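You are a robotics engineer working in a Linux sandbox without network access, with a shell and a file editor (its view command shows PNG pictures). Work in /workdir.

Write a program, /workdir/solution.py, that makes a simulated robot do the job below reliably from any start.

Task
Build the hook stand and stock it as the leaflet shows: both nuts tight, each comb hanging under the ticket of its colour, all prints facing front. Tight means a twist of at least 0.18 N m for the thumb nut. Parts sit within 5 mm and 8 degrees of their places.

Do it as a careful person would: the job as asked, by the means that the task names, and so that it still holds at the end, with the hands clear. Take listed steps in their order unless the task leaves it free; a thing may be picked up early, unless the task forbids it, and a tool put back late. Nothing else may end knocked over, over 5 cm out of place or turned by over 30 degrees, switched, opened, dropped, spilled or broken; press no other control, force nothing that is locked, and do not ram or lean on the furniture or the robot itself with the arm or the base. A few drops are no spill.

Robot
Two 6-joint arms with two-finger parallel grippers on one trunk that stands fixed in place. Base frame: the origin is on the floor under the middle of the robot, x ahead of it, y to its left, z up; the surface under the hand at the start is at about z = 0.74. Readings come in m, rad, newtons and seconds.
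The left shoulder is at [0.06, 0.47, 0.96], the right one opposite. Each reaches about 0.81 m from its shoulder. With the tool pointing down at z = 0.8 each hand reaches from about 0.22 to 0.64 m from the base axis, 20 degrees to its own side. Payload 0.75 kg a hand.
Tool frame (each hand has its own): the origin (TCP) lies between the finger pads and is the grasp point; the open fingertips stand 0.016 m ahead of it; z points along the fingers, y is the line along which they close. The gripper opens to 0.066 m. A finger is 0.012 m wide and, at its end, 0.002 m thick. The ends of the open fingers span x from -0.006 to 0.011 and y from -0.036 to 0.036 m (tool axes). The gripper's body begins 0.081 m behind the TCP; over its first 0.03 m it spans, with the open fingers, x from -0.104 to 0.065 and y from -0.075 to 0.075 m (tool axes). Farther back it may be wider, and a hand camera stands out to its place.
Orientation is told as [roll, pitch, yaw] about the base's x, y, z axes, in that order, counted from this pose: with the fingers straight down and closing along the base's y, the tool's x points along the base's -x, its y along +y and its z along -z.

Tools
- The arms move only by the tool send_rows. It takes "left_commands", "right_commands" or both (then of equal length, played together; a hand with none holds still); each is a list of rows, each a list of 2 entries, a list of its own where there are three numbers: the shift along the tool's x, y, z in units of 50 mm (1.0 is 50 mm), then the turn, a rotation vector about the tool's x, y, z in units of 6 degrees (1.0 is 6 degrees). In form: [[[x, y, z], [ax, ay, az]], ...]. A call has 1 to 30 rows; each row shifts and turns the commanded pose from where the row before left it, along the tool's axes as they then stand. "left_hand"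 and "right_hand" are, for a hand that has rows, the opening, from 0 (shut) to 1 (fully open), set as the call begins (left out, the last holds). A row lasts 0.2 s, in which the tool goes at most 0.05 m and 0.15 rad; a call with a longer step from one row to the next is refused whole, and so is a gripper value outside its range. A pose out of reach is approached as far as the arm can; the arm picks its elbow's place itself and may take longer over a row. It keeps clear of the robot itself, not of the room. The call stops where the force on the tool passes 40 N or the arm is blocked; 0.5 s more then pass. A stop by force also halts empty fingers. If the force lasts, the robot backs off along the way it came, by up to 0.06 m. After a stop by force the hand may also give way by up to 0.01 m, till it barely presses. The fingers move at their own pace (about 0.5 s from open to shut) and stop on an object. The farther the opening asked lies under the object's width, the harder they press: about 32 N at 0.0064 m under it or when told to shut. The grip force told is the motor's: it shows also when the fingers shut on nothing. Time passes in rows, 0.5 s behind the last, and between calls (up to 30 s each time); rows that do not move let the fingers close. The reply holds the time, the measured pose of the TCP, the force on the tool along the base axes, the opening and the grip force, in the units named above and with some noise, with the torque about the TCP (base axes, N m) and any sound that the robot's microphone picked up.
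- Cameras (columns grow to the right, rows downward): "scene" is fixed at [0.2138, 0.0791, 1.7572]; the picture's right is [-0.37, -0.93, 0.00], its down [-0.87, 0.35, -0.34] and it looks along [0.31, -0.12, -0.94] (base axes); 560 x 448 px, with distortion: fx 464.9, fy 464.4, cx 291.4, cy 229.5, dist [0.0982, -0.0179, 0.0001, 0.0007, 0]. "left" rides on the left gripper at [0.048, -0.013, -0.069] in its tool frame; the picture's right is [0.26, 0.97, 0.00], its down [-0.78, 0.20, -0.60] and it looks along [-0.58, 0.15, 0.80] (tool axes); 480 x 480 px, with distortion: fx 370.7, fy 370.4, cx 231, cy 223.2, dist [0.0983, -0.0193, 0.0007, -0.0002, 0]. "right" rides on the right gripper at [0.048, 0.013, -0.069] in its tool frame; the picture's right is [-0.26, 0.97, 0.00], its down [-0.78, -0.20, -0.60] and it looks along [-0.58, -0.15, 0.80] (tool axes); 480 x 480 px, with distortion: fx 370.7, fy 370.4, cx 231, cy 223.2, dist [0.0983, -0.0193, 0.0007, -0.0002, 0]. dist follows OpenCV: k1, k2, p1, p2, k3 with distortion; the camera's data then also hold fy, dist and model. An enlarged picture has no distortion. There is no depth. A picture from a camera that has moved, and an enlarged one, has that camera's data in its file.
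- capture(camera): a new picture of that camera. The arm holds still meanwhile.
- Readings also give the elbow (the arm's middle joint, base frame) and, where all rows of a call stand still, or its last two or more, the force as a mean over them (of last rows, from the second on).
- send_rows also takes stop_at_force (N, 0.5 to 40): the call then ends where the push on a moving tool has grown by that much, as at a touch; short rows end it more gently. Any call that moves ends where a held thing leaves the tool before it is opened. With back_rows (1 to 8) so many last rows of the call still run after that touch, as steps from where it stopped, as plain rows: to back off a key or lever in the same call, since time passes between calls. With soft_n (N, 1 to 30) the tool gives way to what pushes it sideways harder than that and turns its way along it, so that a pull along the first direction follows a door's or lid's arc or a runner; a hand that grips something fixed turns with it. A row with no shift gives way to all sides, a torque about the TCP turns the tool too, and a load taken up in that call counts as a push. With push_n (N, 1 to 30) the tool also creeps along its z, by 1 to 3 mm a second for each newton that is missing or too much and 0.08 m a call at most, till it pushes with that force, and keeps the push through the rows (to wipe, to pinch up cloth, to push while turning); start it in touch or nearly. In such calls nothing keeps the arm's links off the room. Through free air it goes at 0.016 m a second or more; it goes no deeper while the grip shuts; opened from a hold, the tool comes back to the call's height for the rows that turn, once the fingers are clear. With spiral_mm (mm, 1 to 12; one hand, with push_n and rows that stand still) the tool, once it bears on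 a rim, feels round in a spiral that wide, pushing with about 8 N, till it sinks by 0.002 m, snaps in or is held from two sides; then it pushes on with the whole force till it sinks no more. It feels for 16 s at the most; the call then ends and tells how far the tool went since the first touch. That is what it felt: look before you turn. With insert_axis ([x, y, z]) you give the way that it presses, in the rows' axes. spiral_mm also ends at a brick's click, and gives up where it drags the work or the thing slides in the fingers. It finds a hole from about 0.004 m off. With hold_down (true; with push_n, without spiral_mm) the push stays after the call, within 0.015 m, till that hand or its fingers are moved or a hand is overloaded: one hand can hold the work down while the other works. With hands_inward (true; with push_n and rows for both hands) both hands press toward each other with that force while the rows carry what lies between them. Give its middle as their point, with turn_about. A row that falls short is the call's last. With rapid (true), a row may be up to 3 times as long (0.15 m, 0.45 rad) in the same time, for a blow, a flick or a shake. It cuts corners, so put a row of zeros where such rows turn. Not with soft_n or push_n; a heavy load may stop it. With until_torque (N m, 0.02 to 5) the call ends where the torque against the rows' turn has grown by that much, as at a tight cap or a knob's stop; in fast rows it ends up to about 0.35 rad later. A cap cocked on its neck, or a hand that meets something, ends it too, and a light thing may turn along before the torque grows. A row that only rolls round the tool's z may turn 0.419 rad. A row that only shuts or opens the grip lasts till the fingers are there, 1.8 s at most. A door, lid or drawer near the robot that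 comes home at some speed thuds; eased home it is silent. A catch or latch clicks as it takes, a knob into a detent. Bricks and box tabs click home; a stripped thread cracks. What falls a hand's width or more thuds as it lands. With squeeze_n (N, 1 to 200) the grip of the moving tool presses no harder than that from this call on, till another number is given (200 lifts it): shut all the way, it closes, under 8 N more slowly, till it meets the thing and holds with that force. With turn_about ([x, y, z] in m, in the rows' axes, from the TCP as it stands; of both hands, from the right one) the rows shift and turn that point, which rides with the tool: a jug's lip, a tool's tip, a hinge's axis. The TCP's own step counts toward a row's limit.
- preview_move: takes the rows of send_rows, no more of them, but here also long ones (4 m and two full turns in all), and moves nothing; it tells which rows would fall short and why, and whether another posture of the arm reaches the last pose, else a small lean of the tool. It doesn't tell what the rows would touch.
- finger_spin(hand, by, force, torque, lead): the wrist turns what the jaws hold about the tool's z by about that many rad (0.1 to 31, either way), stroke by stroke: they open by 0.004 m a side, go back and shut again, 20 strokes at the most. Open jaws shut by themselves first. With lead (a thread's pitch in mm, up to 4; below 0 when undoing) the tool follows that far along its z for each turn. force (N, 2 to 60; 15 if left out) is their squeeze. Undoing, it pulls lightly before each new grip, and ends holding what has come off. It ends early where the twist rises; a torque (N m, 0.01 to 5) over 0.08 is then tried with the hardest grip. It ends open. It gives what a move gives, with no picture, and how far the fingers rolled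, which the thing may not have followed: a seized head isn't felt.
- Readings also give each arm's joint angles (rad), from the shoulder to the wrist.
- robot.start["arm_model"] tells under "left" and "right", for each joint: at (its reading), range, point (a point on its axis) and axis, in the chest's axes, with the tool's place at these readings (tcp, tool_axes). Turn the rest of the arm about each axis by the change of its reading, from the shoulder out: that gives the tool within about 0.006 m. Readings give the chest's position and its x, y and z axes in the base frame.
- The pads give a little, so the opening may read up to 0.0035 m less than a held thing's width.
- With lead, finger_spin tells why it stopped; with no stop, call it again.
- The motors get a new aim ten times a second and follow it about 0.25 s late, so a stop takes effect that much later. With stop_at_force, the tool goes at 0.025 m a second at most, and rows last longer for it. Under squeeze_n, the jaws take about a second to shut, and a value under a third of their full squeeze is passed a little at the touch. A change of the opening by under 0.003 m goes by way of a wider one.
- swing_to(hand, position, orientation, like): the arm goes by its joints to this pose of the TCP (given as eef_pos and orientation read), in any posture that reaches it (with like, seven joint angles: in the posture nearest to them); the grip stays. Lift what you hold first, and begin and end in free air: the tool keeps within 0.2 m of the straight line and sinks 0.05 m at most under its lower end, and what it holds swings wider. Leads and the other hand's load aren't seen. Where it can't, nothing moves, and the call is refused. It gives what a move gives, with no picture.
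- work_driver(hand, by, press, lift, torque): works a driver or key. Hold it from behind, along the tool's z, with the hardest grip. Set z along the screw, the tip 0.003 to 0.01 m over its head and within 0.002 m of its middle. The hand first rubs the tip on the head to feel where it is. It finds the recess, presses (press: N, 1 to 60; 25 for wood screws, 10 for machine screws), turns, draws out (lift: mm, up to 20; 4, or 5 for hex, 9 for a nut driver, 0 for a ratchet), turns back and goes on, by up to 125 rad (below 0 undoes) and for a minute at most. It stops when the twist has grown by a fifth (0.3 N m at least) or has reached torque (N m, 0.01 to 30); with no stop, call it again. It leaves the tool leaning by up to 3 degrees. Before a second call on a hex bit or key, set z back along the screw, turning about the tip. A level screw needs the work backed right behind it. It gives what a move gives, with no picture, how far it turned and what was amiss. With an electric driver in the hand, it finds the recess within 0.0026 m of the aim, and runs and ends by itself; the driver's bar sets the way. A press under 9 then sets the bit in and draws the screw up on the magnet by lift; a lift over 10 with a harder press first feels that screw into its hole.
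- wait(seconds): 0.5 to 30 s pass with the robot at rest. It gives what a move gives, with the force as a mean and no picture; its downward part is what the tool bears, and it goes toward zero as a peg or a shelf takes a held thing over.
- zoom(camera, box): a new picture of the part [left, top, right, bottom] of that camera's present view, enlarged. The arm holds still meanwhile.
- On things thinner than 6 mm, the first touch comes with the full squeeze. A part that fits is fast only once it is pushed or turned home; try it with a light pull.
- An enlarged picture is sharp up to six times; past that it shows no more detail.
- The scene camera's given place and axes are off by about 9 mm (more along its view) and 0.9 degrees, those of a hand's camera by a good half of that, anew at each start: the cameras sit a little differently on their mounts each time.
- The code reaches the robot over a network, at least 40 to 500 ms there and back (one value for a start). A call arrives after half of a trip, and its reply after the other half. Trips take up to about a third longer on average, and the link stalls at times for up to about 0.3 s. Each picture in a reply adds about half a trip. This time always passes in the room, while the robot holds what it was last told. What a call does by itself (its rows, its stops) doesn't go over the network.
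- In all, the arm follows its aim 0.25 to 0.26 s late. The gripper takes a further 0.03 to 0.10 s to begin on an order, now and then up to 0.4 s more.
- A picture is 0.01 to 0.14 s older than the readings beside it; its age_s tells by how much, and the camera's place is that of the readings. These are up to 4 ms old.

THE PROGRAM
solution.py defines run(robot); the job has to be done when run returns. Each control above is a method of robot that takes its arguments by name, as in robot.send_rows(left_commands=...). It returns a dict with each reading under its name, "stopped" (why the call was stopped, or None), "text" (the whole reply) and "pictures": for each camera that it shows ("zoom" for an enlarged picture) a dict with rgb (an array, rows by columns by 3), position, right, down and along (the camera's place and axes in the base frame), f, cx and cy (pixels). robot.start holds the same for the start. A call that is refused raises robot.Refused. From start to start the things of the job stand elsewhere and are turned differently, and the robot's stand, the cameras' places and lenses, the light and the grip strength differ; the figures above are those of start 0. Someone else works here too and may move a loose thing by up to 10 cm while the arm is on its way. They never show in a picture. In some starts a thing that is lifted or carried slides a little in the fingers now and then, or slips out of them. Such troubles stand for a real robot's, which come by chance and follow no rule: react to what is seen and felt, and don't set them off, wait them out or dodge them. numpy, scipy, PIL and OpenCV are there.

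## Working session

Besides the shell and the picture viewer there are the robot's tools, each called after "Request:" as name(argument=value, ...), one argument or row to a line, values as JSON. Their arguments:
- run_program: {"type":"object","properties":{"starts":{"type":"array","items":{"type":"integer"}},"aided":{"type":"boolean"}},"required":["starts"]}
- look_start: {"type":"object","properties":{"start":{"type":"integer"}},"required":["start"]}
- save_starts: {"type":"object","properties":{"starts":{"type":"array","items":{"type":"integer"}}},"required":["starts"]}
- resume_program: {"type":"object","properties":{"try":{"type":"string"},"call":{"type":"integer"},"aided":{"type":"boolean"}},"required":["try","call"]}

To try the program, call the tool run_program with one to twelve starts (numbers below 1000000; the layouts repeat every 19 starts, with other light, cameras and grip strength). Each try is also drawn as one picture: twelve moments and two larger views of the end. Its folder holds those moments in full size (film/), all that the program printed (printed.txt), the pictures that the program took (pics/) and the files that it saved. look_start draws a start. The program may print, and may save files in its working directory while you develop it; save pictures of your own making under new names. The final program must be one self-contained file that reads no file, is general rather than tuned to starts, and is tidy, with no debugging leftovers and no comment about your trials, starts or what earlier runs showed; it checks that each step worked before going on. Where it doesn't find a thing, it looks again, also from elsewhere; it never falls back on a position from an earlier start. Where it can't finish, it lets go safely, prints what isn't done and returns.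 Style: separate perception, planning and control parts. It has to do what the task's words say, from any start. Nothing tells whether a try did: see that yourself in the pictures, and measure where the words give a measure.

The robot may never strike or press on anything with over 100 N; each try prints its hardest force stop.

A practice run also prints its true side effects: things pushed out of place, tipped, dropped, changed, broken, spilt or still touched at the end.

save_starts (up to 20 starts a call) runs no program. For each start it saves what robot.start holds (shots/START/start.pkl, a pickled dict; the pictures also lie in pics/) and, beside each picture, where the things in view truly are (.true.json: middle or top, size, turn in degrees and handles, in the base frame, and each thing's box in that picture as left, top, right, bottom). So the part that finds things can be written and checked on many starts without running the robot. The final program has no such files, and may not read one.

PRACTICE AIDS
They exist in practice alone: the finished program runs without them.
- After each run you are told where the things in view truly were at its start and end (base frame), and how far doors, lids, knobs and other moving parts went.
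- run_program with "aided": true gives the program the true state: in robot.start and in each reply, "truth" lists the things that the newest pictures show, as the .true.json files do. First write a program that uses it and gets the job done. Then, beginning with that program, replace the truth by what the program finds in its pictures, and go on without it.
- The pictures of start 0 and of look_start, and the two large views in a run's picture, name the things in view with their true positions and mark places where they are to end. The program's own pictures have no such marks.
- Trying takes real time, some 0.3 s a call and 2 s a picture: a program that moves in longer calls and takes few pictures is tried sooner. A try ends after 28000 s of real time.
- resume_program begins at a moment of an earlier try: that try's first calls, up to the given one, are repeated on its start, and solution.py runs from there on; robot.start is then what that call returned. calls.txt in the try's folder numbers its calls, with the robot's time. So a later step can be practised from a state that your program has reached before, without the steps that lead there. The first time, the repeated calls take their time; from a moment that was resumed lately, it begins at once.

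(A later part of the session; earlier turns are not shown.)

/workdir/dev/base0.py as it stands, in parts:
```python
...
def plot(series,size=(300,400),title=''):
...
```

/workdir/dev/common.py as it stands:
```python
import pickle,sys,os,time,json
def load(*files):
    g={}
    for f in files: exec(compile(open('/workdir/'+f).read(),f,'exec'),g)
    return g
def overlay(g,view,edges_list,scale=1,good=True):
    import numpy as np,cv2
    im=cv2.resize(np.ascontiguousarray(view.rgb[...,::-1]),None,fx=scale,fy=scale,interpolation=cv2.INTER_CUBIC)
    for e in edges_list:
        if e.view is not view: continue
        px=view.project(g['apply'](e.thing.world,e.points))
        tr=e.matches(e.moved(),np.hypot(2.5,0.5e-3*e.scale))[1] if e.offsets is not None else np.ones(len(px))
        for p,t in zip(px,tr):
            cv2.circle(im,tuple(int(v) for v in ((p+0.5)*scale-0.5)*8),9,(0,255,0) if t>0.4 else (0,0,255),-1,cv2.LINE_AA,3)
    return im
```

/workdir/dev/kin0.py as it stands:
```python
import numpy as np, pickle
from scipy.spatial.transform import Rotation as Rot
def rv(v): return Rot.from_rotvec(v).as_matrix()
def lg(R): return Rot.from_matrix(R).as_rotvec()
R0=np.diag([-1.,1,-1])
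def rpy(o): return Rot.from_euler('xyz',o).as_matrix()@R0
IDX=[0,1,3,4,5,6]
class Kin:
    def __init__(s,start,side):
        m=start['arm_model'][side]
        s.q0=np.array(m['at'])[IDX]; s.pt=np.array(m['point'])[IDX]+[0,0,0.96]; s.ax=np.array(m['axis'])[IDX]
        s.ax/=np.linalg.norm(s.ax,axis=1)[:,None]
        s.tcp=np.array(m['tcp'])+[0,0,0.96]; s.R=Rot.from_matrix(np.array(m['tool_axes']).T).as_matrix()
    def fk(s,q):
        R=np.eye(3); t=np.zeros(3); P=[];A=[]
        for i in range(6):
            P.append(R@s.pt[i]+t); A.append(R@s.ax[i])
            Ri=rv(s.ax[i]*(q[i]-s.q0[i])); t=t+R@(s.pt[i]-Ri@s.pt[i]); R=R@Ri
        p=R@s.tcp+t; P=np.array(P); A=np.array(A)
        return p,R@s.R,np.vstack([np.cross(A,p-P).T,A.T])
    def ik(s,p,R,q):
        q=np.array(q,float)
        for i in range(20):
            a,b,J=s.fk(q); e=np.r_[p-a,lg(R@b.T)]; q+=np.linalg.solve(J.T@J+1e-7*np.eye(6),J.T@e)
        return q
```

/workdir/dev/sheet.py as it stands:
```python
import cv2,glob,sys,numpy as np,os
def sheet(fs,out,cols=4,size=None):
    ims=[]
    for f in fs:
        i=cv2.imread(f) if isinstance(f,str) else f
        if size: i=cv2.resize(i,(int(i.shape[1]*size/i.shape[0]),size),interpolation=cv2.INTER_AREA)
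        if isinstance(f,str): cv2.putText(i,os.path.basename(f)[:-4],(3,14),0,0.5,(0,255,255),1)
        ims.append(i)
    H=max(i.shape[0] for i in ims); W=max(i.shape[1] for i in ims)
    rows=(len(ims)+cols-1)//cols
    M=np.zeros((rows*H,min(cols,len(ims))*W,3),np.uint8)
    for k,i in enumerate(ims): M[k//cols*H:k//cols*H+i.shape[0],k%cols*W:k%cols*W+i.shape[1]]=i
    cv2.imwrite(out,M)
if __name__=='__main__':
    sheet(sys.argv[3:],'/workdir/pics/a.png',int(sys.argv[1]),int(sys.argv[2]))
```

View /workdir/pics/a.png

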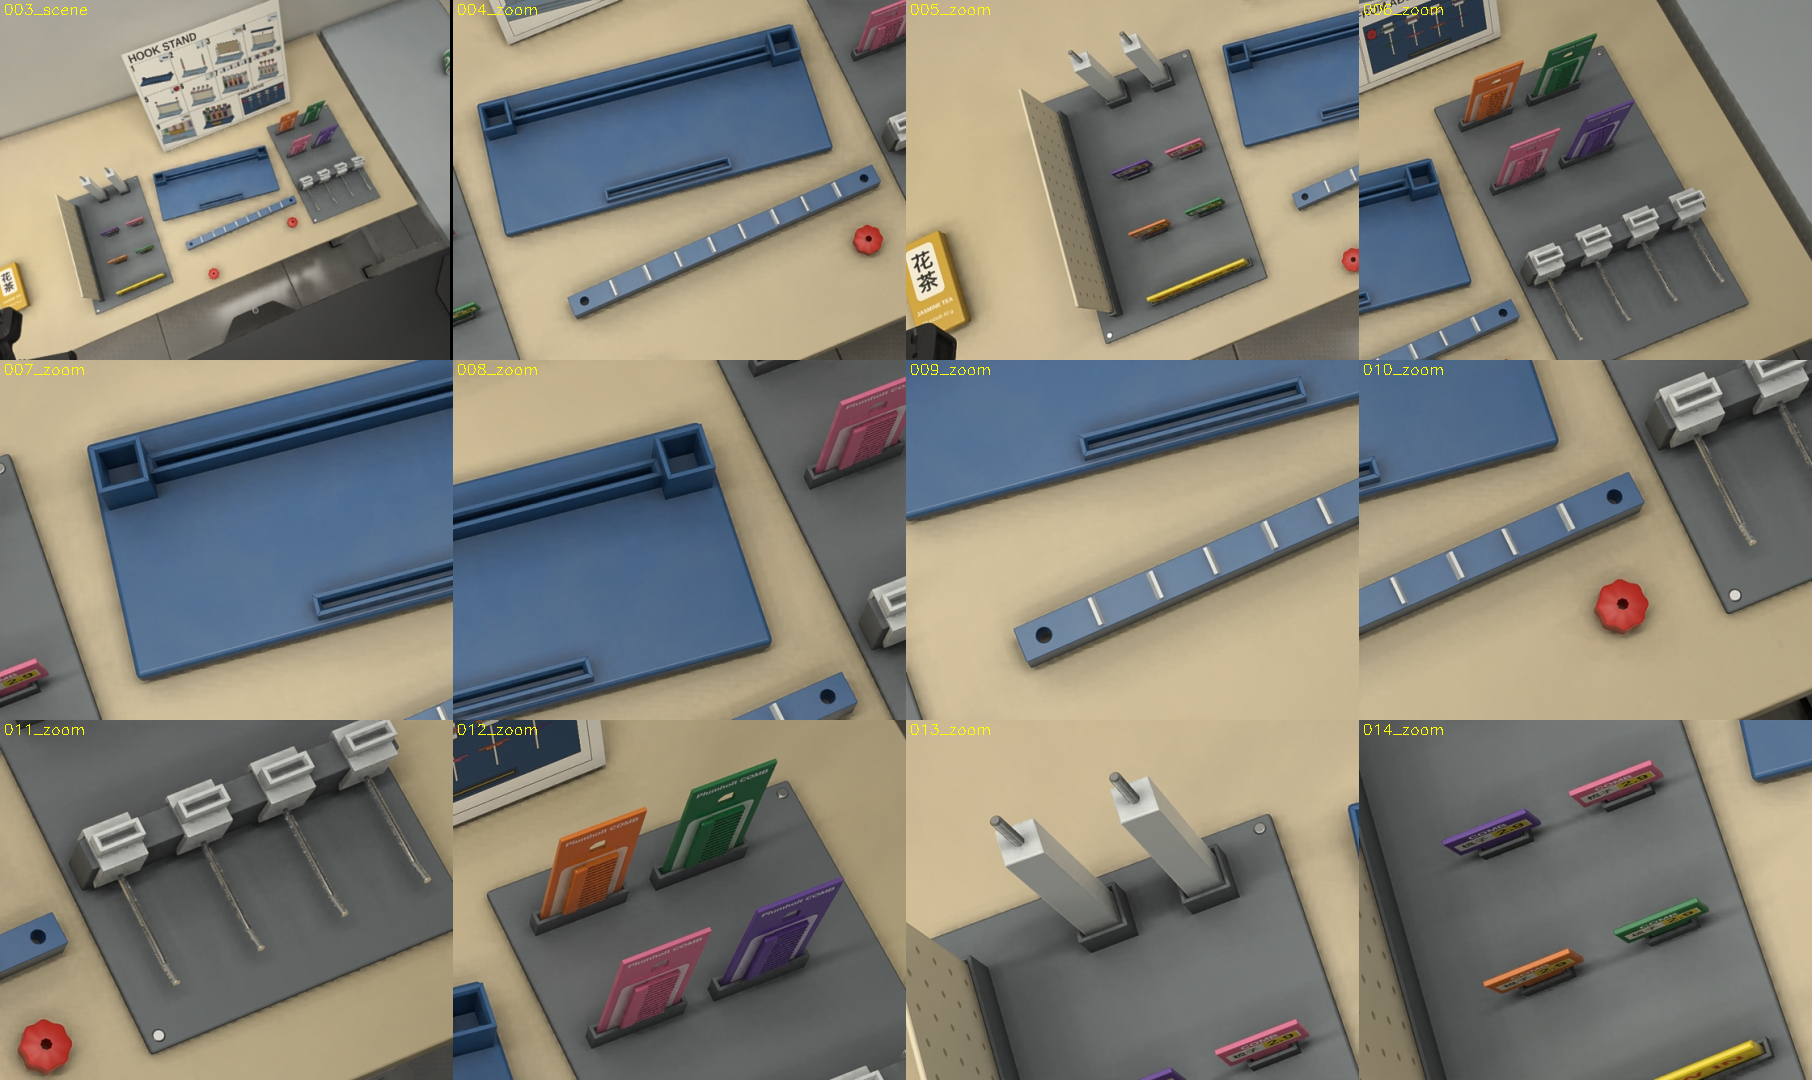

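View /workdir/pics/leaf.png

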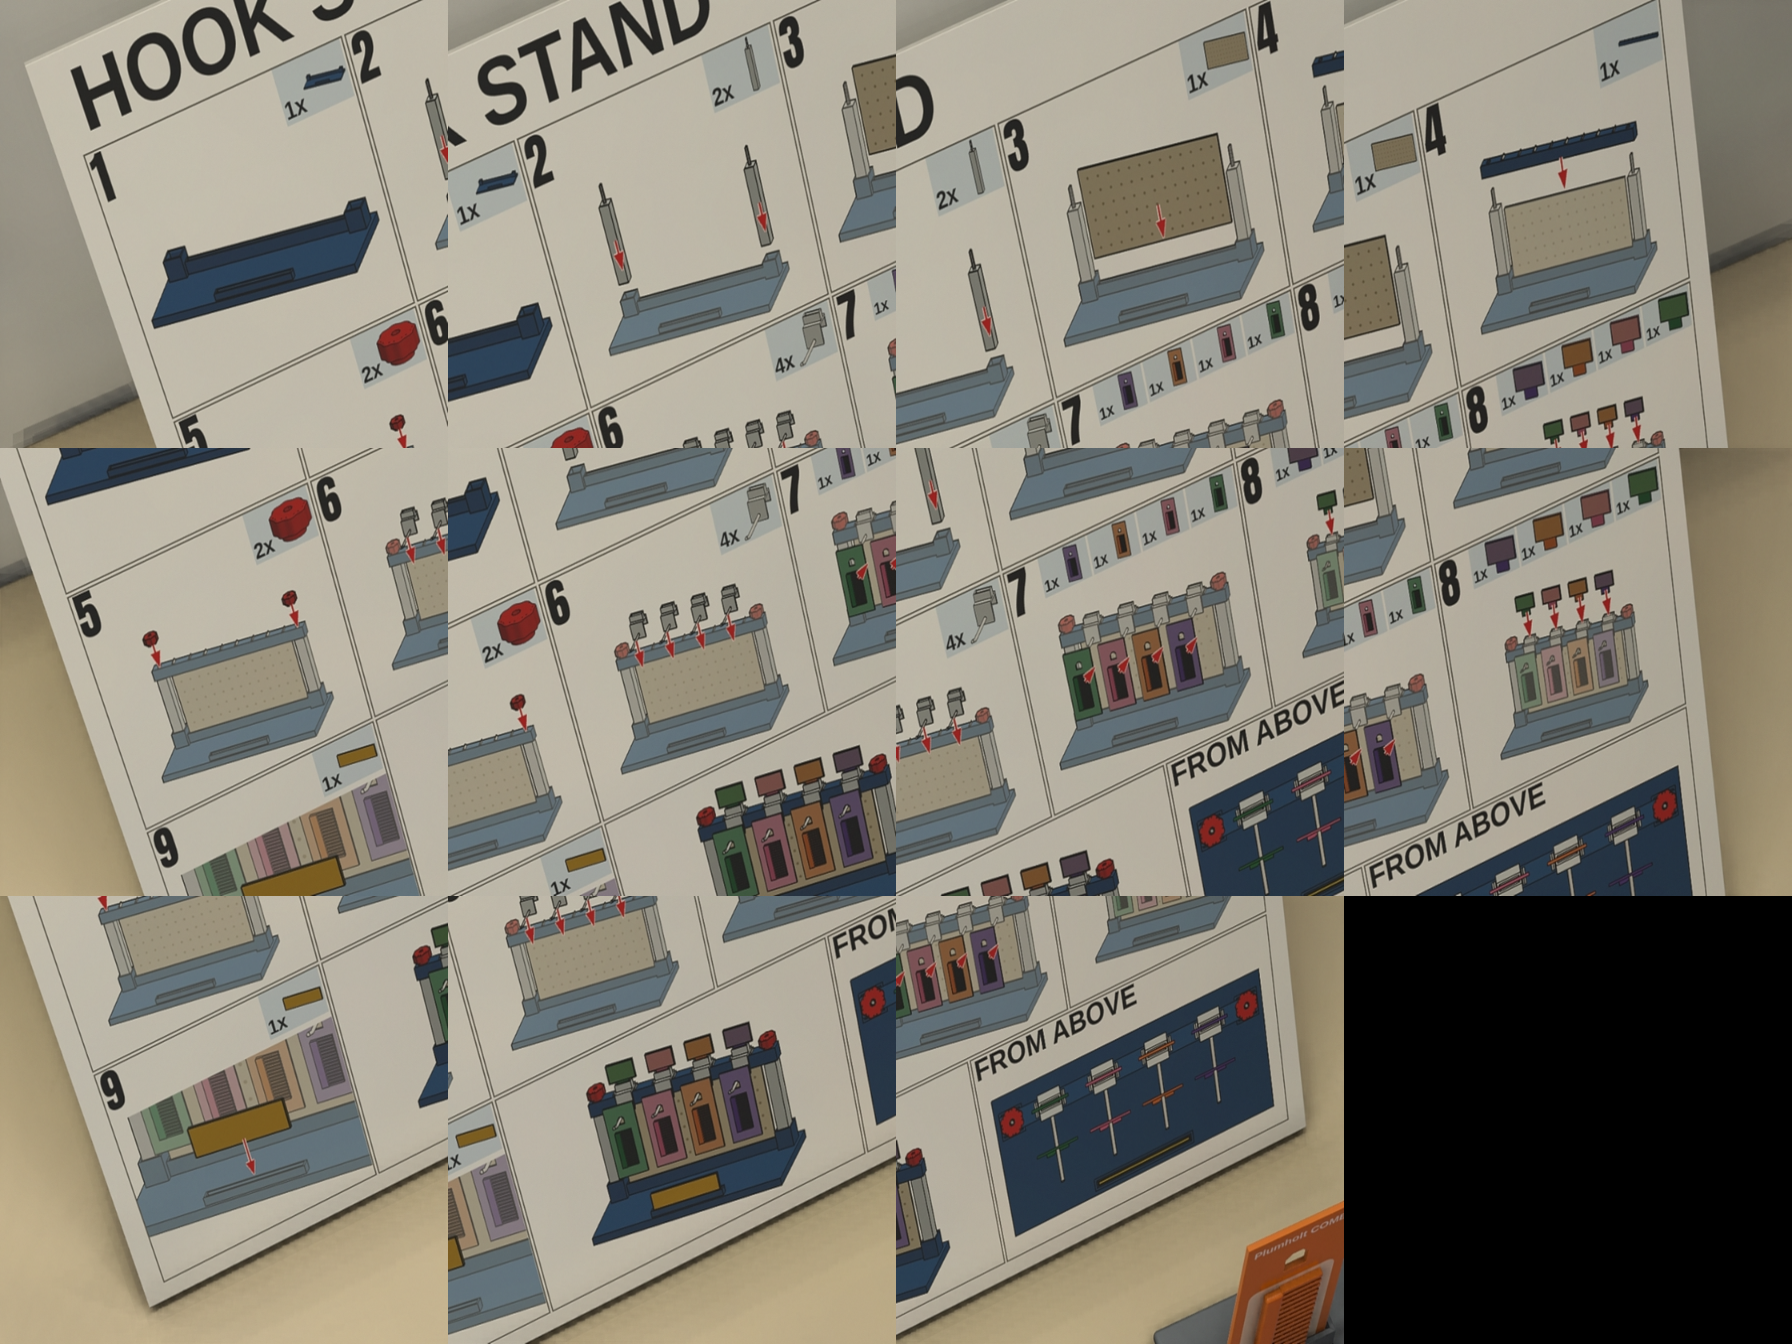

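```bash
cd /workdir; cat > /tmp/t.py <<'E'
import json,pickle,numpy as np
for s in range(19):
    d=json.load(open(f'shots/{s}/pics/000_scene.true.json'))
    d=d if isinstance(d,list) else d['things']
    st=pickle.load(open(f'shots/{s}/start.pkl','rb'))
    f=lambda n:[t for t in d if t['name']==n]
    b=f('hook stand base')[0]; r=f('hook bar')
    print(s,b['centre'][:2],b['yaw'],[(t['centre'][:2],t['yaw'],t['tilt']) for t in r],st['chest position'],st['pictures']['scene']['position'], [ (t['name'][:3],t['centre'][:2]) for t in d if 'comb' in t['name']])
E
python3 /tmp/t.py; rm -f pics/a.png; python3 dev/sheet.py 5 300 $(for s in $(seq 0 18); do echo shots/$s/pics/000_scene.png; done)
```

```text
0 [0.577, -0.004] -97.0 [([0.438, -0.027], -88.0, 0)] [0.0, -0.0001, 0.96] [0.2138 0.0791 1.7572] [('gre', [0.647, -0.335]), ('pin', [0.567, -0.255]), ('ora', [0.647, -0.255]), ('pur', [0.567, -0.335])]
1 [0.464, -0.115] -89.0 [([0.358, -0.092], 92.0, 0)] [-0.0002, -0.0001, 0.96] [0.1956 0.1306 1.7402] [('gre', [0.547, -0.435]), ('pin', [0.467, -0.355]), ('ora', [0.547, -0.355]), ('pur', [0.467, -0.435])]
2 [0.589, -0.015] -77.0 [([0.442, -0.024], -90.0, 0)] [-0.0001, -0.0001, 0.96] [0.3    0.0429 1.7847] [('gre', [0.647, -0.335]), ('pin', [0.567, -0.255]), ('ora', [0.647, -0.255]), ('pur', [0.567, -0.335])]
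3 [0.602, -0.107] -90.0 [([0.454, -0.099], -92.0, 0)] [0.0001, 0.0001, 0.9601] [ 0.2415 -0.0305  1.7551] [('gre', [0.647, -0.435]), ('pin', [0.567, -0.355]), ('ora', [0.647, -0.355]), ('pur', [0.567, -0.435])]
4 [0.534, 0.041] -87.0 [([0.39, 0.047], 89.0, 0)] [0.0001, 0.0001, 0.96] [0.2033 0.3123 1.7309] [('gre', [0.547, -0.285]), ('pin', [0.467, -0.205]), ('ora', [0.547, -0.205]), ('pur', [0.467, -0.285])]
5 [0.507, -0.008] -80.0 [([0.292, -0.134], -88.0, 0)] [-0.0, -0.0001, 0.96] [0.1265 0.2787 1.751 ] [('gre', [0.597, -0.335]), ('pin', [0.517, -0.255]), ('ora', [0.597, -0.255]), ('pur', [0.517, -0.335])]
6 [0.537, -0.023] -89.0 [([0.385, 0.012], -88.0, 0)] [0.0, -0.0001, 0.9598] [0.1506 0.1916 1.734 ] [('gre', [0.547, -0.335]), ('pin', [0.467, -0.255]), ('ora', [0.547, -0.255]), ('pur', [0.467, -0.335])]
7 [0.562, 0.026] 93.0 [([0.453, -0.014], -91.0, 0)] [0.0001, 0.0002, 0.9601] [0.2609 0.2453 1.738 ] [('gre', [0.597, -0.335]), ('pin', [0.517, -0.255]), ('ora', [0.597, -0.255]), ('pur', [0.517, -0.335])]
8 [0.543, 0.086] -89.0 [([0.396, 0.1], -91.0, 0)] [-0.0001, 0.0001, 0.9601] [0.1662 0.2383 1.7558] [('gre', [0.597, -0.235]), ('pin', [0.517, -0.155]), ('ora', [0.597, -0.155]), ('pur', [0.517, -0.235])]
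9 [0.474, 0.057] -87.0 [([0.338, 0.027], -92.0, 0)] [-0.0001, -0.0, 0.9601] [0.1799 0.2225 1.7702] [('gre', [0.547, -0.285]), ('pin', [0.467, -0.205]), ('ora', [0.547, -0.205]), ('pur', [0.467, -0.285])]
10 [0.549, 0.094] 87.0 [([0.411, 0.098], -100.0, 0)] [-0.0001, -0.0, 0.9601] [0.0861 0.1548 2.0875] [('gre', [0.597, -0.235]), ('pin', [0.517, -0.155]), ('ora', [0.597, -0.155]), ('pur', [0.517, -0.235])]
11 [0.561, 0.001] -76.0 [([0.402, -0.006], -94.0, 0)] [0.0, -0.0001, 0.9602] [0.2721 0.1379 1.7678] [('gre', [0.597, -0.335]), ('pin', [0.517, -0.255]), ('ora', [0.597, -0.255]), ('pur', [0.517, -0.335])]
12 [0.62, 0.049] -91.0 [([0.453, 0.045], -89.0, 0)] [0.0, 0.0, 0.9598] [0.2847 0.335  1.7204] [('gre', [0.647, -0.285]), ('pin', [0.567, -0.205]), ('ora', [0.647, -0.205]), ('pur', [0.567, -0.285])]
13 [0.568, 0.047] -93.0 [([0.408, 0.056], -98.0, 0)] [-0.0, -0.0001, 0.96] [-0.0436  0.1397  2.0495] [('gre', [0.597, -0.285]), ('pin', [0.517, -0.205]), ('ora', [0.597, -0.205]), ('pur', [0.517, -0.285])]
14 [0.518, 0.08] 88.0 [([0.292, 0.094], 90.0, 0)] [-0.0001, -0.0001, 0.9601] [0.0251 0.4044 2.0883] [('gre', [0.597, -0.235]), ('pin', [0.517, -0.155]), ('ora', [0.597, -0.155]), ('pur', [0.517, -0.235])]
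15 [0.594, -0.056] -85.0 [([0.458, -0.063], -91.0, 0)] [-0.0002, 0.0002, 0.9597] [ 0.158  -0.173   2.1536] [('gre', [0.647, -0.385]), ('pin', [0.567, -0.305]), ('ora', [0.647, -0.305]), ('pur', [0.567, -0.385])]
16 [0.591, -0.103] -92.0 [([0.425, -0.1], -92.0, 0)] [-0.0001, 0.0001, 0.96] [ 0.1001 -1.0702  1.5981] [('gre', [0.597, -0.435]), ('pin', [0.517, -0.355]), ('ora', [0.597, -0.355]), ('pur', [0.517, -0.435])]
17 [0.568, 0.005] 83.0 [([0.422, 0.0], -93.0, 0)] [0.0, -0.0001, 0.9598] [0.0245 0.1785 2.0597] [('gre', [0.597, -0.335]), ('pin', [0.517, -0.255]), ('ora', [0.597, -0.255]), ('pur', [0.517, -0.335])]
18 [0.541, 0.051] -84.0 [([0.408, 0.047], -85.0, 0)] [0.0, 0.0001, 0.9601] [ 0.2529 -0.1491  1.7584] [('gre', [0.597, -0.285]), ('pin', [0.517, -0.205]), ('ora', [0.597, -0.205]), ('pur', [0.517, -0.285])]
```

View /workdir/pics/a.png

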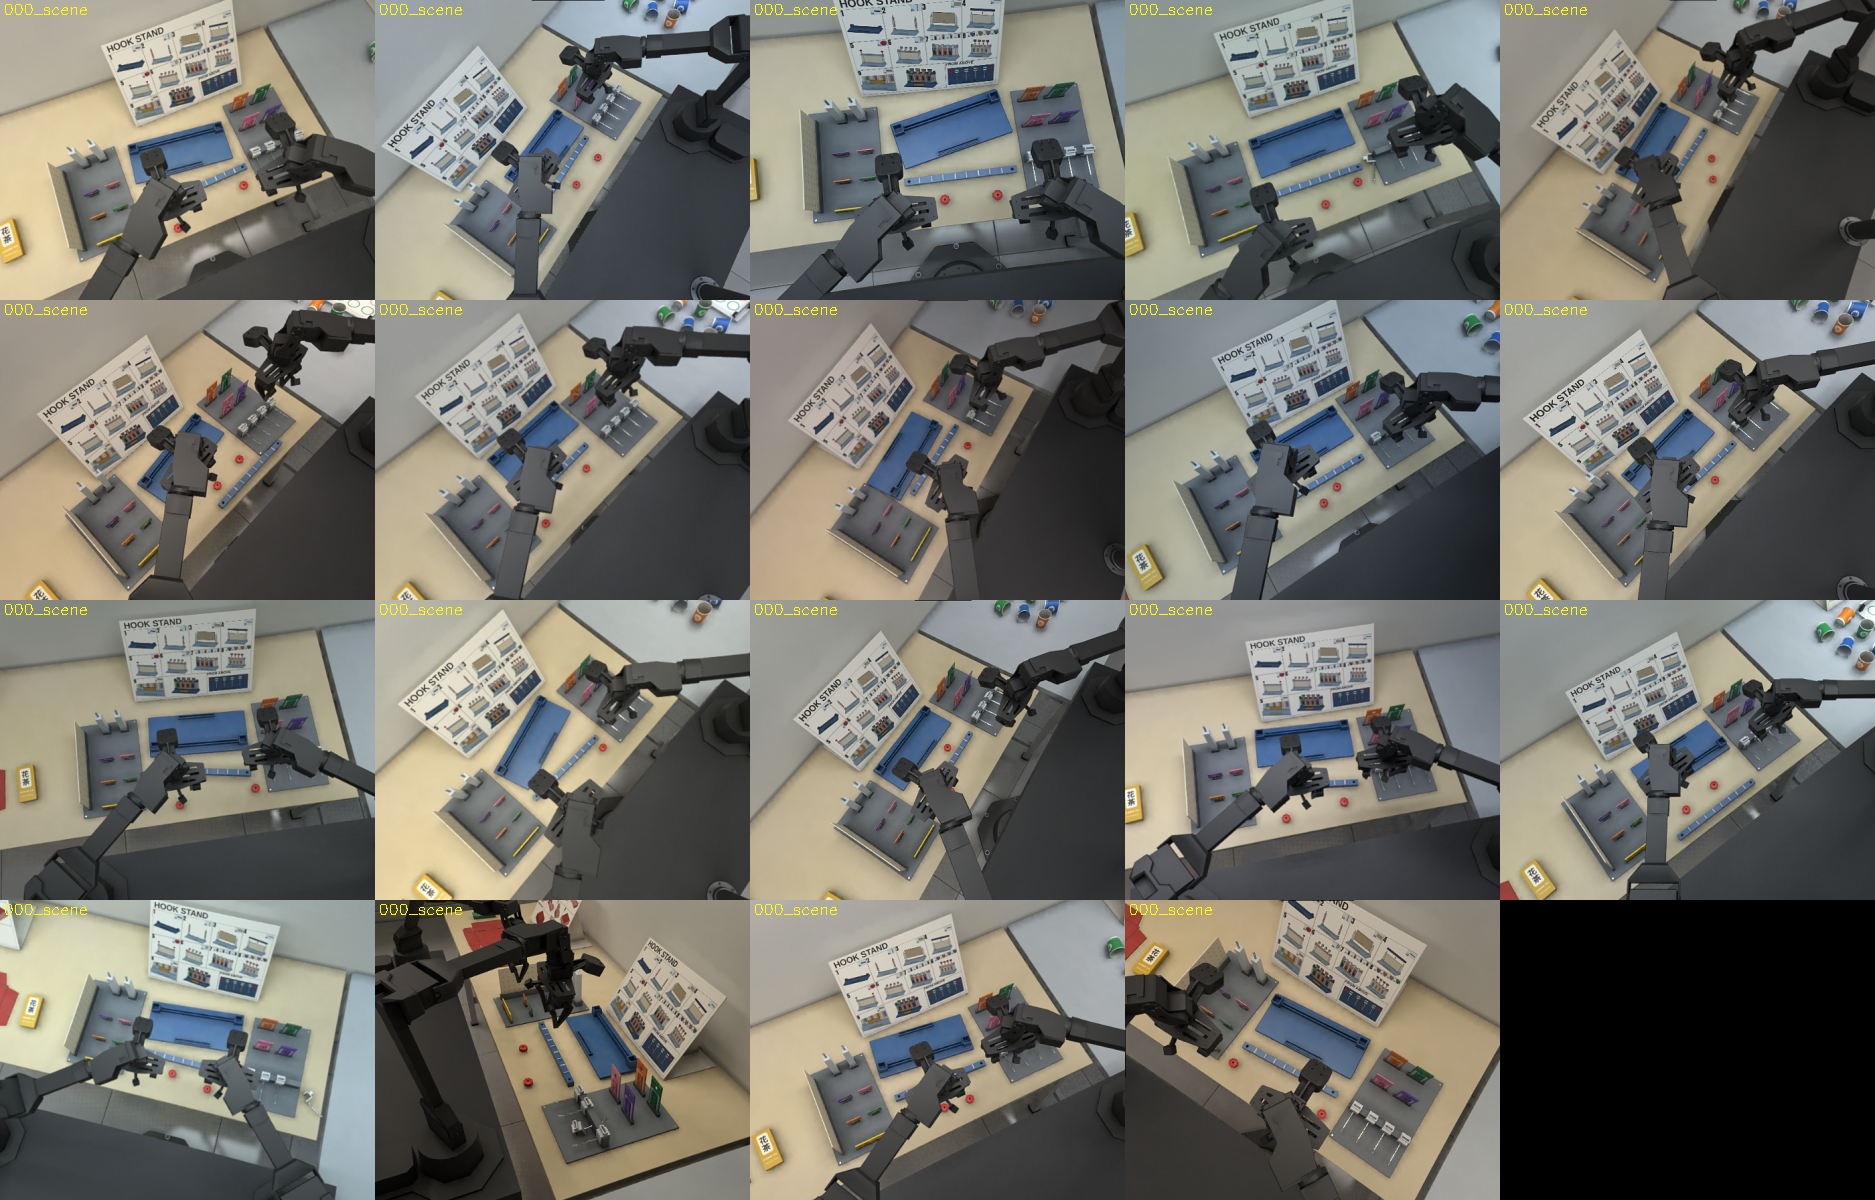

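```bash
cd /workdir; cat > /tmp/t.py <<'E'
import pickle,numpy as np,sys
sys.path.insert(0,'dev')
from kin0 import *
np.set_printoptions(precision=4,suppress=True,linewidth=200)
for s in (0,5,16):
  st=pickle.load(open(f'shots/{s}/start.pkl','rb'))
  if s==0: print(st.keys()); print(st['arm_model']['left'])
  for side in('left','right'):
    k=Kin(st,side)
    q=np.zeros(6); R=np.eye(3); t=np.zeros(3); P=[];A=[]
    for i in range(6):
        P.append(R@k.pt[i]+t); A.append(R@k.ax[i])
        Ri=rv(k.ax[i]*(q[i]-k.q0[i])); t=t+R@(k.pt[i]-Ri@k.pt[i]); R=R@Ri
    print(s,side); print(np.c_[P,A]); print(k.fk(q)[:2])
    p,R,_=k.fk(np.array(st[side+'_joint angles'])[IDX]); print(p-st[side+'_eef_pos'],lg(R@rpy(st[side+'_orientation']).T))
E
python3 /tmp/t.py; cat exp/e4.py; cat dev/an4.py
```

```text
dict_keys(['stopped', 'text', 'time_s', 'left_eef_pos', 'left_orientation', 'left_ft_force', 'left_wrist_torque', 'left_width', 'left_gripper_force', 'left_joint angles', 'left_elbow', 'right_eef_pos', 'right_orientation', 'right_ft_force', 'right_wrist_torque', 'right_width', 'right_gripper_force', 'right_joint angles', 'right_elbow', 'chest position', 'chest axes', 'pictures', 'arm_model'])
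{'at': [0.93288, 0.43755, 0.0, 1.00845, -0.00017, 1.70955, 0.93166], 'range': [[-3.05433, 3.05433], [-1.81514, 1.22173], [0.0, 0.0], [0.03491, 3.10669], [-3.05433, 3.05433], [-1.8326, 2.19911], [-3.05433, 3.05433]], 'point': [[0.06, 0.47, -0.048], [0.06, 0.47, 0.0], [0.06, 0.47, 0.0], [0.1678, 0.3246, 0.2465], [0.286, 0.1652, 0.2714], [0.3451, 0.0855, 0.2839], [0.3443, 0.0866, 0.1791]], 'axis': [[0.0, 0.0, -1.0], [0.8033, 0.5956, 0.0], [0.0, 0.0, 0.0], [0.8033, 0.5956, 0.0], [-0.591, 0.797, -0.1245], [0.8033, 0.5956, 0.0003], [0.0081, -0.0113, 0.9999]], 'slides': [False, False, False, False, False, False, False], 'tcp': [0.3436, 0.0877, 0.0841], 'tool_axes': [[-1.0, 0.0004, 0.0073], [0.0004, 0.9999, 0.0113], [-0.0073, 0.0113, -0.9999]]}
0 left
[[ 0.06    0.47    0.912   0.      0.     -1.    ]
 [ 0.06    0.47    0.96   -0.0001  1.      0.    ]
 [ 0.1195  0.47    1.26   -0.0001  1.     -0.    ]
 [ 0.1195  0.47    1.46    0.     -0.0001 -1.    ]
 [ 0.1194  0.47    1.56   -0.0002  1.      0.    ]
 [ 0.1193  0.47    1.6648  0.0001  0.0001 -1.    ]]
(array([0.1193, 0.47  , 1.7598]), array([[ 1.    ,  0.0005, -0.0009],
       [-0.0005,  1.    , -0.0001],
       [ 0.0009,  0.0001,  1.    ]]))
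[ 0.0003  0.0002 -0.0004] [0.0016 0.0007 0.0008]
0 right
[[ 0.06   -0.47    0.9119  0.      0.      1.    ]
 [ 0.06   -0.47    0.96   -0.      1.      0.    ]
 [ 0.1196 -0.47    1.26   -0.      1.      0.    ]
 [ 0.1196 -0.47    1.46   -0.     -0.0001  1.    ]
 [ 0.1196 -0.4701  1.56   -0.      1.      0.    ]
 [ 0.1196 -0.4701  1.6647 -0.0001 -0.0001  1.    ]]
(array([ 0.1195, -0.47  ,  1.7597]), array([[ 1.    , -0.0008, -0.0009],
       [ 0.0008,  1.    , -0.0001],
       [ 0.0009,  0.0001,  1.    ]]))
[ 0.0005 -0.0003 -0.    ] [ 0.0002 -0.0015  0.0001]
5 left
[[ 0.06    0.47    0.912   0.      0.     -1.    ]
 [ 0.06    0.47    0.96   -0.      1.      0.    ]
 [ 0.1195  0.47    1.26   -0.      1.      0.    ]
 [ 0.1196  0.47    1.46   -0.0001 -0.     -1.    ]
 [ 0.1196  0.47    1.5601 -0.      1.     -0.    ]
 [ 0.1196  0.47    1.6648 -0.0001 -0.     -1.    ]]
(array([0.1196, 0.47  , 1.7598]), array([[ 1.    ,  0.0008, -0.0007],
       [-0.0008,  1.    ,  0.    ],
       [ 0.0007, -0.    ,  1.    ]]))
[ 0.0003 -0.0001 -0.0005] [-0.0006  0.0006  0.0007]
5 right
[[ 0.06   -0.47    0.9119  0.      0.      1.    ]
 [ 0.06   -0.47    0.96    0.0001  1.      0.    ]
 [ 0.1195 -0.47    1.26    0.0001  1.      0.    ]
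 [ 0.1195 -0.47    1.46    0.      0.      1.    ]
 [ 0.1195 -0.47    1.56   -0.      1.     -0.0001]
 [ 0.1195 -0.47    1.6647  0.0001  0.0001  1.    ]]
(array([ 0.1195, -0.47  ,  1.7597]), array([[ 1.    , -0.0009, -0.0007],
       [ 0.0009,  1.    ,  0.0001],
       [ 0.0007, -0.0001,  1.    ]]))
[-0.0002 -0.0002 -0.0002] [-0.0003  0.0011 -0.0009]
16 left
[[ 0.06    0.47    0.912   0.      0.     -1.    ]
 [ 0.06    0.47    0.96    0.0001  1.      0.    ]
 [ 0.1195  0.47    1.26    0.0001  1.      0.    ]
 [ 0.1196  0.4701  1.4601 -0.0001 -0.0001 -1.    ]
 [ 0.1195  0.47    1.56    0.0001  1.     -0.0001]
 [ 0.1195  0.4701  1.6648 -0.0001 -0.     -1.    ]]
(array([0.1195, 0.4701, 1.7598]), array([[ 1.    ,  0.001 , -0.0007],
       [-0.001 ,  1.    ,  0.    ],
       [ 0.0007, -0.    ,  1.    ]]))
[ 0.0002  0.0002 -0.0001] [-0.0003 -0.0006  0.0009]
16 right
[[ 0.06   -0.47    0.9119  0.      0.      1.    ]
 [ 0.06   -0.47    0.96    0.      1.      0.    ]
 [ 0.1196 -0.47    1.26    0.      1.      0.    ]
 [ 0.1196 -0.47    1.46   -0.0001 -0.      1.    ]
 [ 0.1196 -0.47    1.5599 -0.      1.      0.    ]
 [ 0.1195 -0.47    1.6646  0.     -0.0001  1.    ]]
(array([ 0.1194, -0.47  ,  1.7596]), array([[ 1.    , -0.0008, -0.0008],
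       [ 0.0008,  1.    , -0.0001],
       [ 0.0008,  0.0001,  1.    ]]))
[ 0.0001 -0.0002 -0.0001] [-0.0012  0.0006 -0.0018]
def run(robot):
    log=[]
    L=Arm(robot,'left',log); R=Arm(robot,'right',log); K=Kin(robot.start,'left')
    R.go([0.22,-0.44,1.05],deg(0,0,0)); L.go([0.25,0.40,1.05],deg(0,0,0))
    for b in ([180,170,380,330],[50,190,220,400],[320,110,480,270]): L.pic('scene',b)
    p0=np.array([0.45,0.17,0.93]); R0_=deg(0,-15,-20)
    L.go(p0,R0_,still=3); q0=K.ik(p0,R0_,np.array(L.r['left_joint angles'])[IDX]); L.pic()
    def toq(qs,still=0):
        rows=[]
        for q in qs:
            p,Rm,_=K.fk(q); rows+=L.rows(p,Rm)
        L.send(rows+[[[0,0,0],[0,0,0]]]*still); log[-1]['q']=q.copy()
    q=q0.copy()
    for j in range(6):
        for sg,n in ((1,12),(-1,24),(1,16)):
            for i in range(n):
                q[j]+=sg*0.004; toq([q]); log[-1]['j']=j
                if i%4==3: L.pic()
    rng=np.random.default_rng(0)
    amp=np.array([8,26,20,20,16,12])*1e-3
    for mode in range(3):
      for i in range(8):
        toq([q0+rng.choice([-1,1],6)*0.04])
        if mode==0: seq=[q0+amp*a*(-1)**k for k,a in enumerate(np.linspace(2,0,16))]
        if mode==1: seq=[q0+amp*a*(-1)**(k//2) for k,a in enumerate(np.linspace(1.5,0,24))]
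        if mode==2: seq=[q0+amp*a*(-1)**k for k,a in enumerate(np.linspace(3,0.8,24))]+[q0]
        toq(seq); log[-1]['mode']=mode; L.pic()
    pickle.dump(log,open('log.pkl','wb'))
from base0 import *
st=pickle.load(open('shots/0/start.pkl','rb')); log=pickle.load(open('runs/007_start0/log.pkl','rb')); K=Kin(st,'left'); W=world0()
M=pose((0.04759,-0.0127,-0.0697),rot([-0.54422,-0.41798,1.26529])); Mt=twisted(M,np.array([-4.3,1.97,3.57,-.07,.34,-.89])/U)
rec=[]; err=np.eye(4)
for l in log:
    if l['kind']=='move':
        if 'q' not in l: last=None; continue
        r=l['r']; q=K.ik(np.array(r['left_eef_pos']),rpy(r['left_orientation']),l['q']); last=dict(j=l.get('j'),mode=l.get('mode'),qc=l['q'],qm=q,tau=K.fk(q)[2].T@np.r_[r['left_ft_force'],r['left_wrist_torque']]); rec.append(last)
    elif last:
        p=l['r']['pictures']['left']; read=campose(p); c=Frame('c',read@err); v=View(p,c)
        f=Fit([v],[w for k,w in W.items() if k!='table'],list(W.values()),{c:doubt(6,2.5) if len(rec)<6 else doubt(2,.6)},limit=150).solve(3); err=inv(read)@c.world
        H=c.world@inv(Mt); last['qt']=K.ik(H[:3,3],H[:3,:3],l and last['qm']); last['s']=f.support(); Hr=read@inv(M); last['qp']=K.ik(Hr[:3,3],Hr[:3,:3],last['qm']); last['tw']=twist_between(Hr,H)*U
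pickle.dump(rec,open('dev/rec4.pkl','wb'))
ims=[]
for j in range(6):
    R=[r for r in rec if r['j']==j]; q0=R[0]['qc'][j]
    ims.append(plot([(np.array([r['qc'][j]-q0 for r in R])*1e3,np.array([r['qm'][j]-r['qc'][j] for r in R])*1e3)],title=f'j{j} meas-cmd'))
for j in range(6):
    R=[r for r in rec if r['j']==j and 'qt' in r]; q0=R[0]['qc'][j]
    ims.append(plot([(np.array([r['qc'][j]-q0 for r in R])*1e3,np.array([r['qt'][j]-r['qp'][j] for r in R])*1e3)],title=f'j{j} true-meas'))
sheet(ims,'pics/a.png',3)
for r in rec:
    if r['mode'] is not None: print(r['mode'],(r['qm']-r['qc'])*1e3,(r['qt']-r['qp'])*1e3,r['tw'],round(r['s'],2))
```

```bash
cd /workdir; cat > /tmp/t.py <<'E'
import sys; sys.path.insert(0,'dev')
from base0 import *
rec=pickle.load(open('dev/rec4.pkl','rb'))
ims=[]
for j in range(6):
    R=[r for r in rec if r['j']==j]; q0=R[0]['qc'][j]
    ims.append(plot([(np.arange(len(R)),np.array([r['qm'][k]-r['qc'][k] for r in R])*1e3) for k in [j]+[k for k in range(6) if k!=j]],size=(400,600),title=f'j{j} meas-cmd (blue), others'))
sheet(ims,'pics/a.png',3)
E
rm -f pics/a.png; python3 /tmp/t.py
```

```text
(no output)
```

View /workdir/pics/a.png

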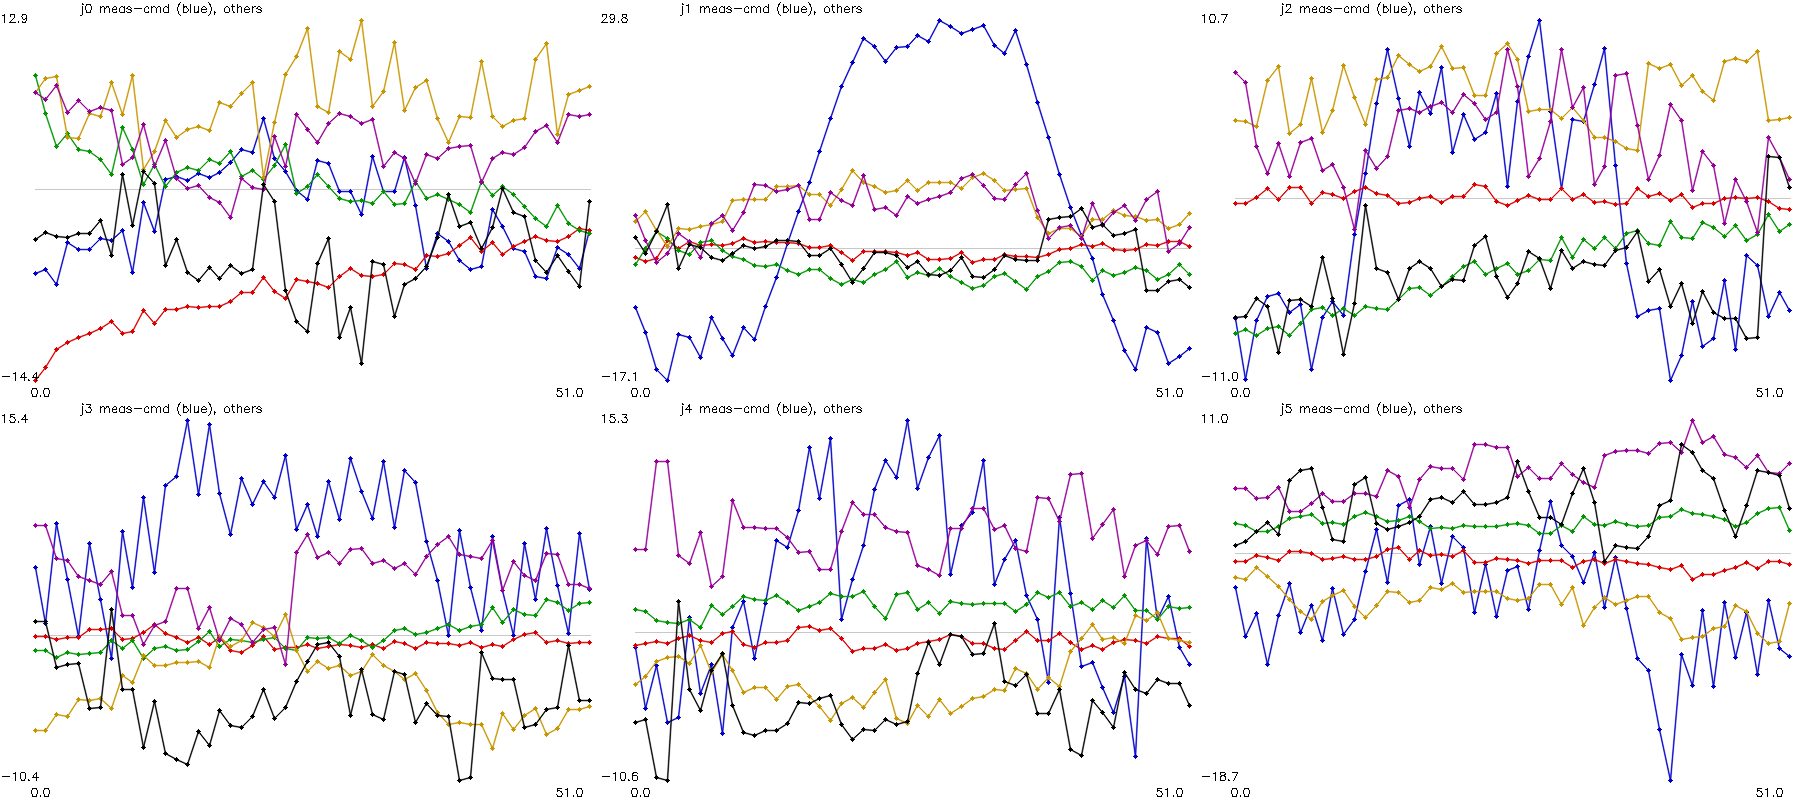

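```bash
cd /workdir; cat > /tmp/t.py <<'E'
import sys; sys.path.insert(0,'dev')
from base0 import *
log=pickle.load(open('runs/007_start0/log.pkl','rb'))
ims=[]
for j in range(6):
    R=[l for l in log if l['kind']=='move' and l.get('j')==j]
    E=np.array([np.array(l['r']['left_eef_pos'])-l['p'] for l in R])*1e3
    ims.append(plot([(np.arange(len(R)),E[:,k]) for k in range(3)],size=(400,600),title=f'j{j} tcp err x b,y r,z g'))
sheet(ims,'pics/a.png',3)
R=[l for l in log if l['kind']=='move' and l.get('j')==4]
for l in R[:30]: print(l['r']['time_s'],l['r']['left_joint angles'],l['q']*1e3%1000,l['r']['left_eef_pos'])
E
rm -f pics/a.png; python3 /tmp/t.py
```

```text
226.2 [0.707, 0.37, 0.0, 1.562, -0.082, 0.998, 0.38] [706.99 368.63 566.97 912.63 997.98 386.99] [0.4393, 0.1646, 0.9169]
227.1 [0.707, 0.37, 0.0, 1.562, -0.082, 0.998, 0.38] [706.99 368.63 566.97 912.63   1.98 386.99] [0.4392, 0.1646, 0.9168]
228.1 [0.707, 0.37, 0.0, 1.564, -0.077, 1.005, 0.377] [706.99 368.63 566.97 912.63   5.98 386.99] [0.4372, 0.1649, 0.9164]
229.0 [0.707, 0.37, 0.0, 1.564, -0.077, 1.005, 0.377] [706.99 368.63 566.97 912.63   9.98 386.99] [0.4372, 0.165, 0.9164]
230.3 [0.707, 0.37, 0.0, 1.564, -0.082, 1.009, 0.389] [706.99 368.63 566.97 912.63  13.98 386.99] [0.4372, 0.1663, 0.9163]
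231.2 [0.707, 0.37, 0.0, 1.564, -0.082, 1.019, 0.382] [706.99 368.63 566.97 912.63  17.98 386.99] [0.4357, 0.1677, 0.9159]
232.2 [0.707, 0.37, 0.0, 1.564, -0.08, 1.019, 0.382] [706.99 368.63 566.97 912.63  21.98 386.99] [0.4355, 0.1676, 0.9158]
233.2 [0.707, 0.37, 0.0, 1.564, -0.084, 1.023, 0.384] [706.99 368.63 566.97 912.63  25.98 386.99] [0.4355, 0.1686, 0.9155]
234.6 [0.707, 0.37, 0.0, 1.564, -0.082, 1.025, 0.384] [706.99 368.63 566.97 912.63  29.98 386.99] [0.4351, 0.1684, 0.9154]
235.5 [0.707, 0.37, 0.0, 1.564, -0.077, 1.035, 0.379] [706.99 368.63 566.97 912.63  33.98 386.99] [0.433, 0.169, 0.915]
236.4 [0.707, 0.37, 0.0, 1.564, -0.08, 1.038, 0.379] [706.99 368.63 566.97 912.63  37.98 386.99] [0.433, 0.1701, 0.915]
237.4 [0.707, 0.37, 0.0, 1.564, -0.08, 1.038, 0.38] [706.99 368.63 566.97 912.63  41.98 386.99] [0.433, 0.1702, 0.915]
238.7 [0.707, 0.37, 0.0, 1.564, -0.08, 1.038, 0.38] [706.99 368.63 566.97 912.63  37.98 386.99] [0.4329, 0.1701, 0.915]
239.6 [0.707, 0.37, 0.0, 1.564, -0.08, 1.038, 0.38] [706.99 368.63 566.97 912.63  33.98 386.99] [0.433, 0.17, 0.9151]
240.6 [0.707, 0.37, 0.0, 1.562, -0.08, 1.037, 0.38] [706.99 368.63 566.97 912.63  29.98 386.99] [0.4335, 0.1696, 0.9152]
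241.5 [0.707, 0.37, 0.0, 1.562, -0.08, 1.035, 0.38] [706.99 368.63 566.97 912.63  25.98 386.99] [0.4335, 0.1692, 0.9155]
242.8 [0.707, 0.37, 0.0, 1.562, -0.08, 1.035, 0.38] [706.99 368.63 566.97 912.63  21.98 386.99] [0.4336, 0.1691, 0.9156]
243.8 [0.707, 0.372, 0.0, 1.562, -0.082, 1.028, 0.382] [706.99 368.63 566.97 912.63  17.98 386.99] [0.4351, 0.1682, 0.916]
244.7 [0.707, 0.372, 0.0, 1.562, -0.082, 1.026, 0.382] [706.99 368.63 566.97 912.63  13.98 386.99] [0.4352, 0.168, 0.916]
245.6 [0.707, 0.372, 0.0, 1.562, -0.079, 1.012, 0.38] [706.99 368.63 566.97 912.63   9.98 386.99] [0.4373, 0.1659, 0.9163]
246.9 [0.705, 0.372, 0.0, 1.562, -0.079, 1.011, 0.379] [706.99 368.63 566.97 912.63   5.98 386.99] [0.4374, 0.1659, 0.9162]
247.9 [0.705, 0.372, 0.0, 1.562, -0.079, 1.007, 0.379] [706.99 368.63 566.97 912.63   1.98 386.99] [0.4378, 0.1656, 0.9163]
248.9 [0.705, 0.372, 0.0, 1.562, -0.079, 1.007, 0.379] [706.99 368.63 566.97 912.63 997.98 386.99] [0.4376, 0.1658, 0.9165]
249.9 [0.705, 0.372, 0.0, 1.562, -0.079, 1.007, 0.379] [706.99 368.63 566.97 912.63 993.98 386.99] [0.4377, 0.1657, 0.9167]
251.2 [0.705, 0.372, 0.0, 1.562, -0.08, 1.0, 0.38] [706.99 368.63 566.97 912.63 989.98 386.99] [0.4392, 0.1647, 0.917]
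252.1 [0.705, 0.372, 0.0, 1.562, -0.08, 1.0, 0.38] [706.99 368.63 566.97 912.63 985.98 386.99] [0.4392, 0.1646, 0.917]
253.1 [0.705, 0.372, 0.0, 1.562, -0.082, 0.991, 0.384] [706.99 368.63 566.97 912.63 981.98 386.99] [0.4404, 0.1638, 0.9176]
254.0 [0.705, 0.372, 0.0, 1.562, -0.082, 0.99, 0.386] [706.99 368.63 566.97 912.63 977.98 386.99] [0.4408, 0.1634, 0.9177]
255.3 [0.707, 0.372, 0.0, 1.56, -0.082, 0.99, 0.386] [706.99 368.63 566.97 912.63 973.98 386.99] [0.4409, 0.1633, 0.9178]
256.3 [0.707, 0.372, 0.0, 1.56, -0.079, 0.974, 0.386] [706.99 368.63 566.97 912.63 969.98 386.99] [0.4426, 0.1607, 0.9183]
```

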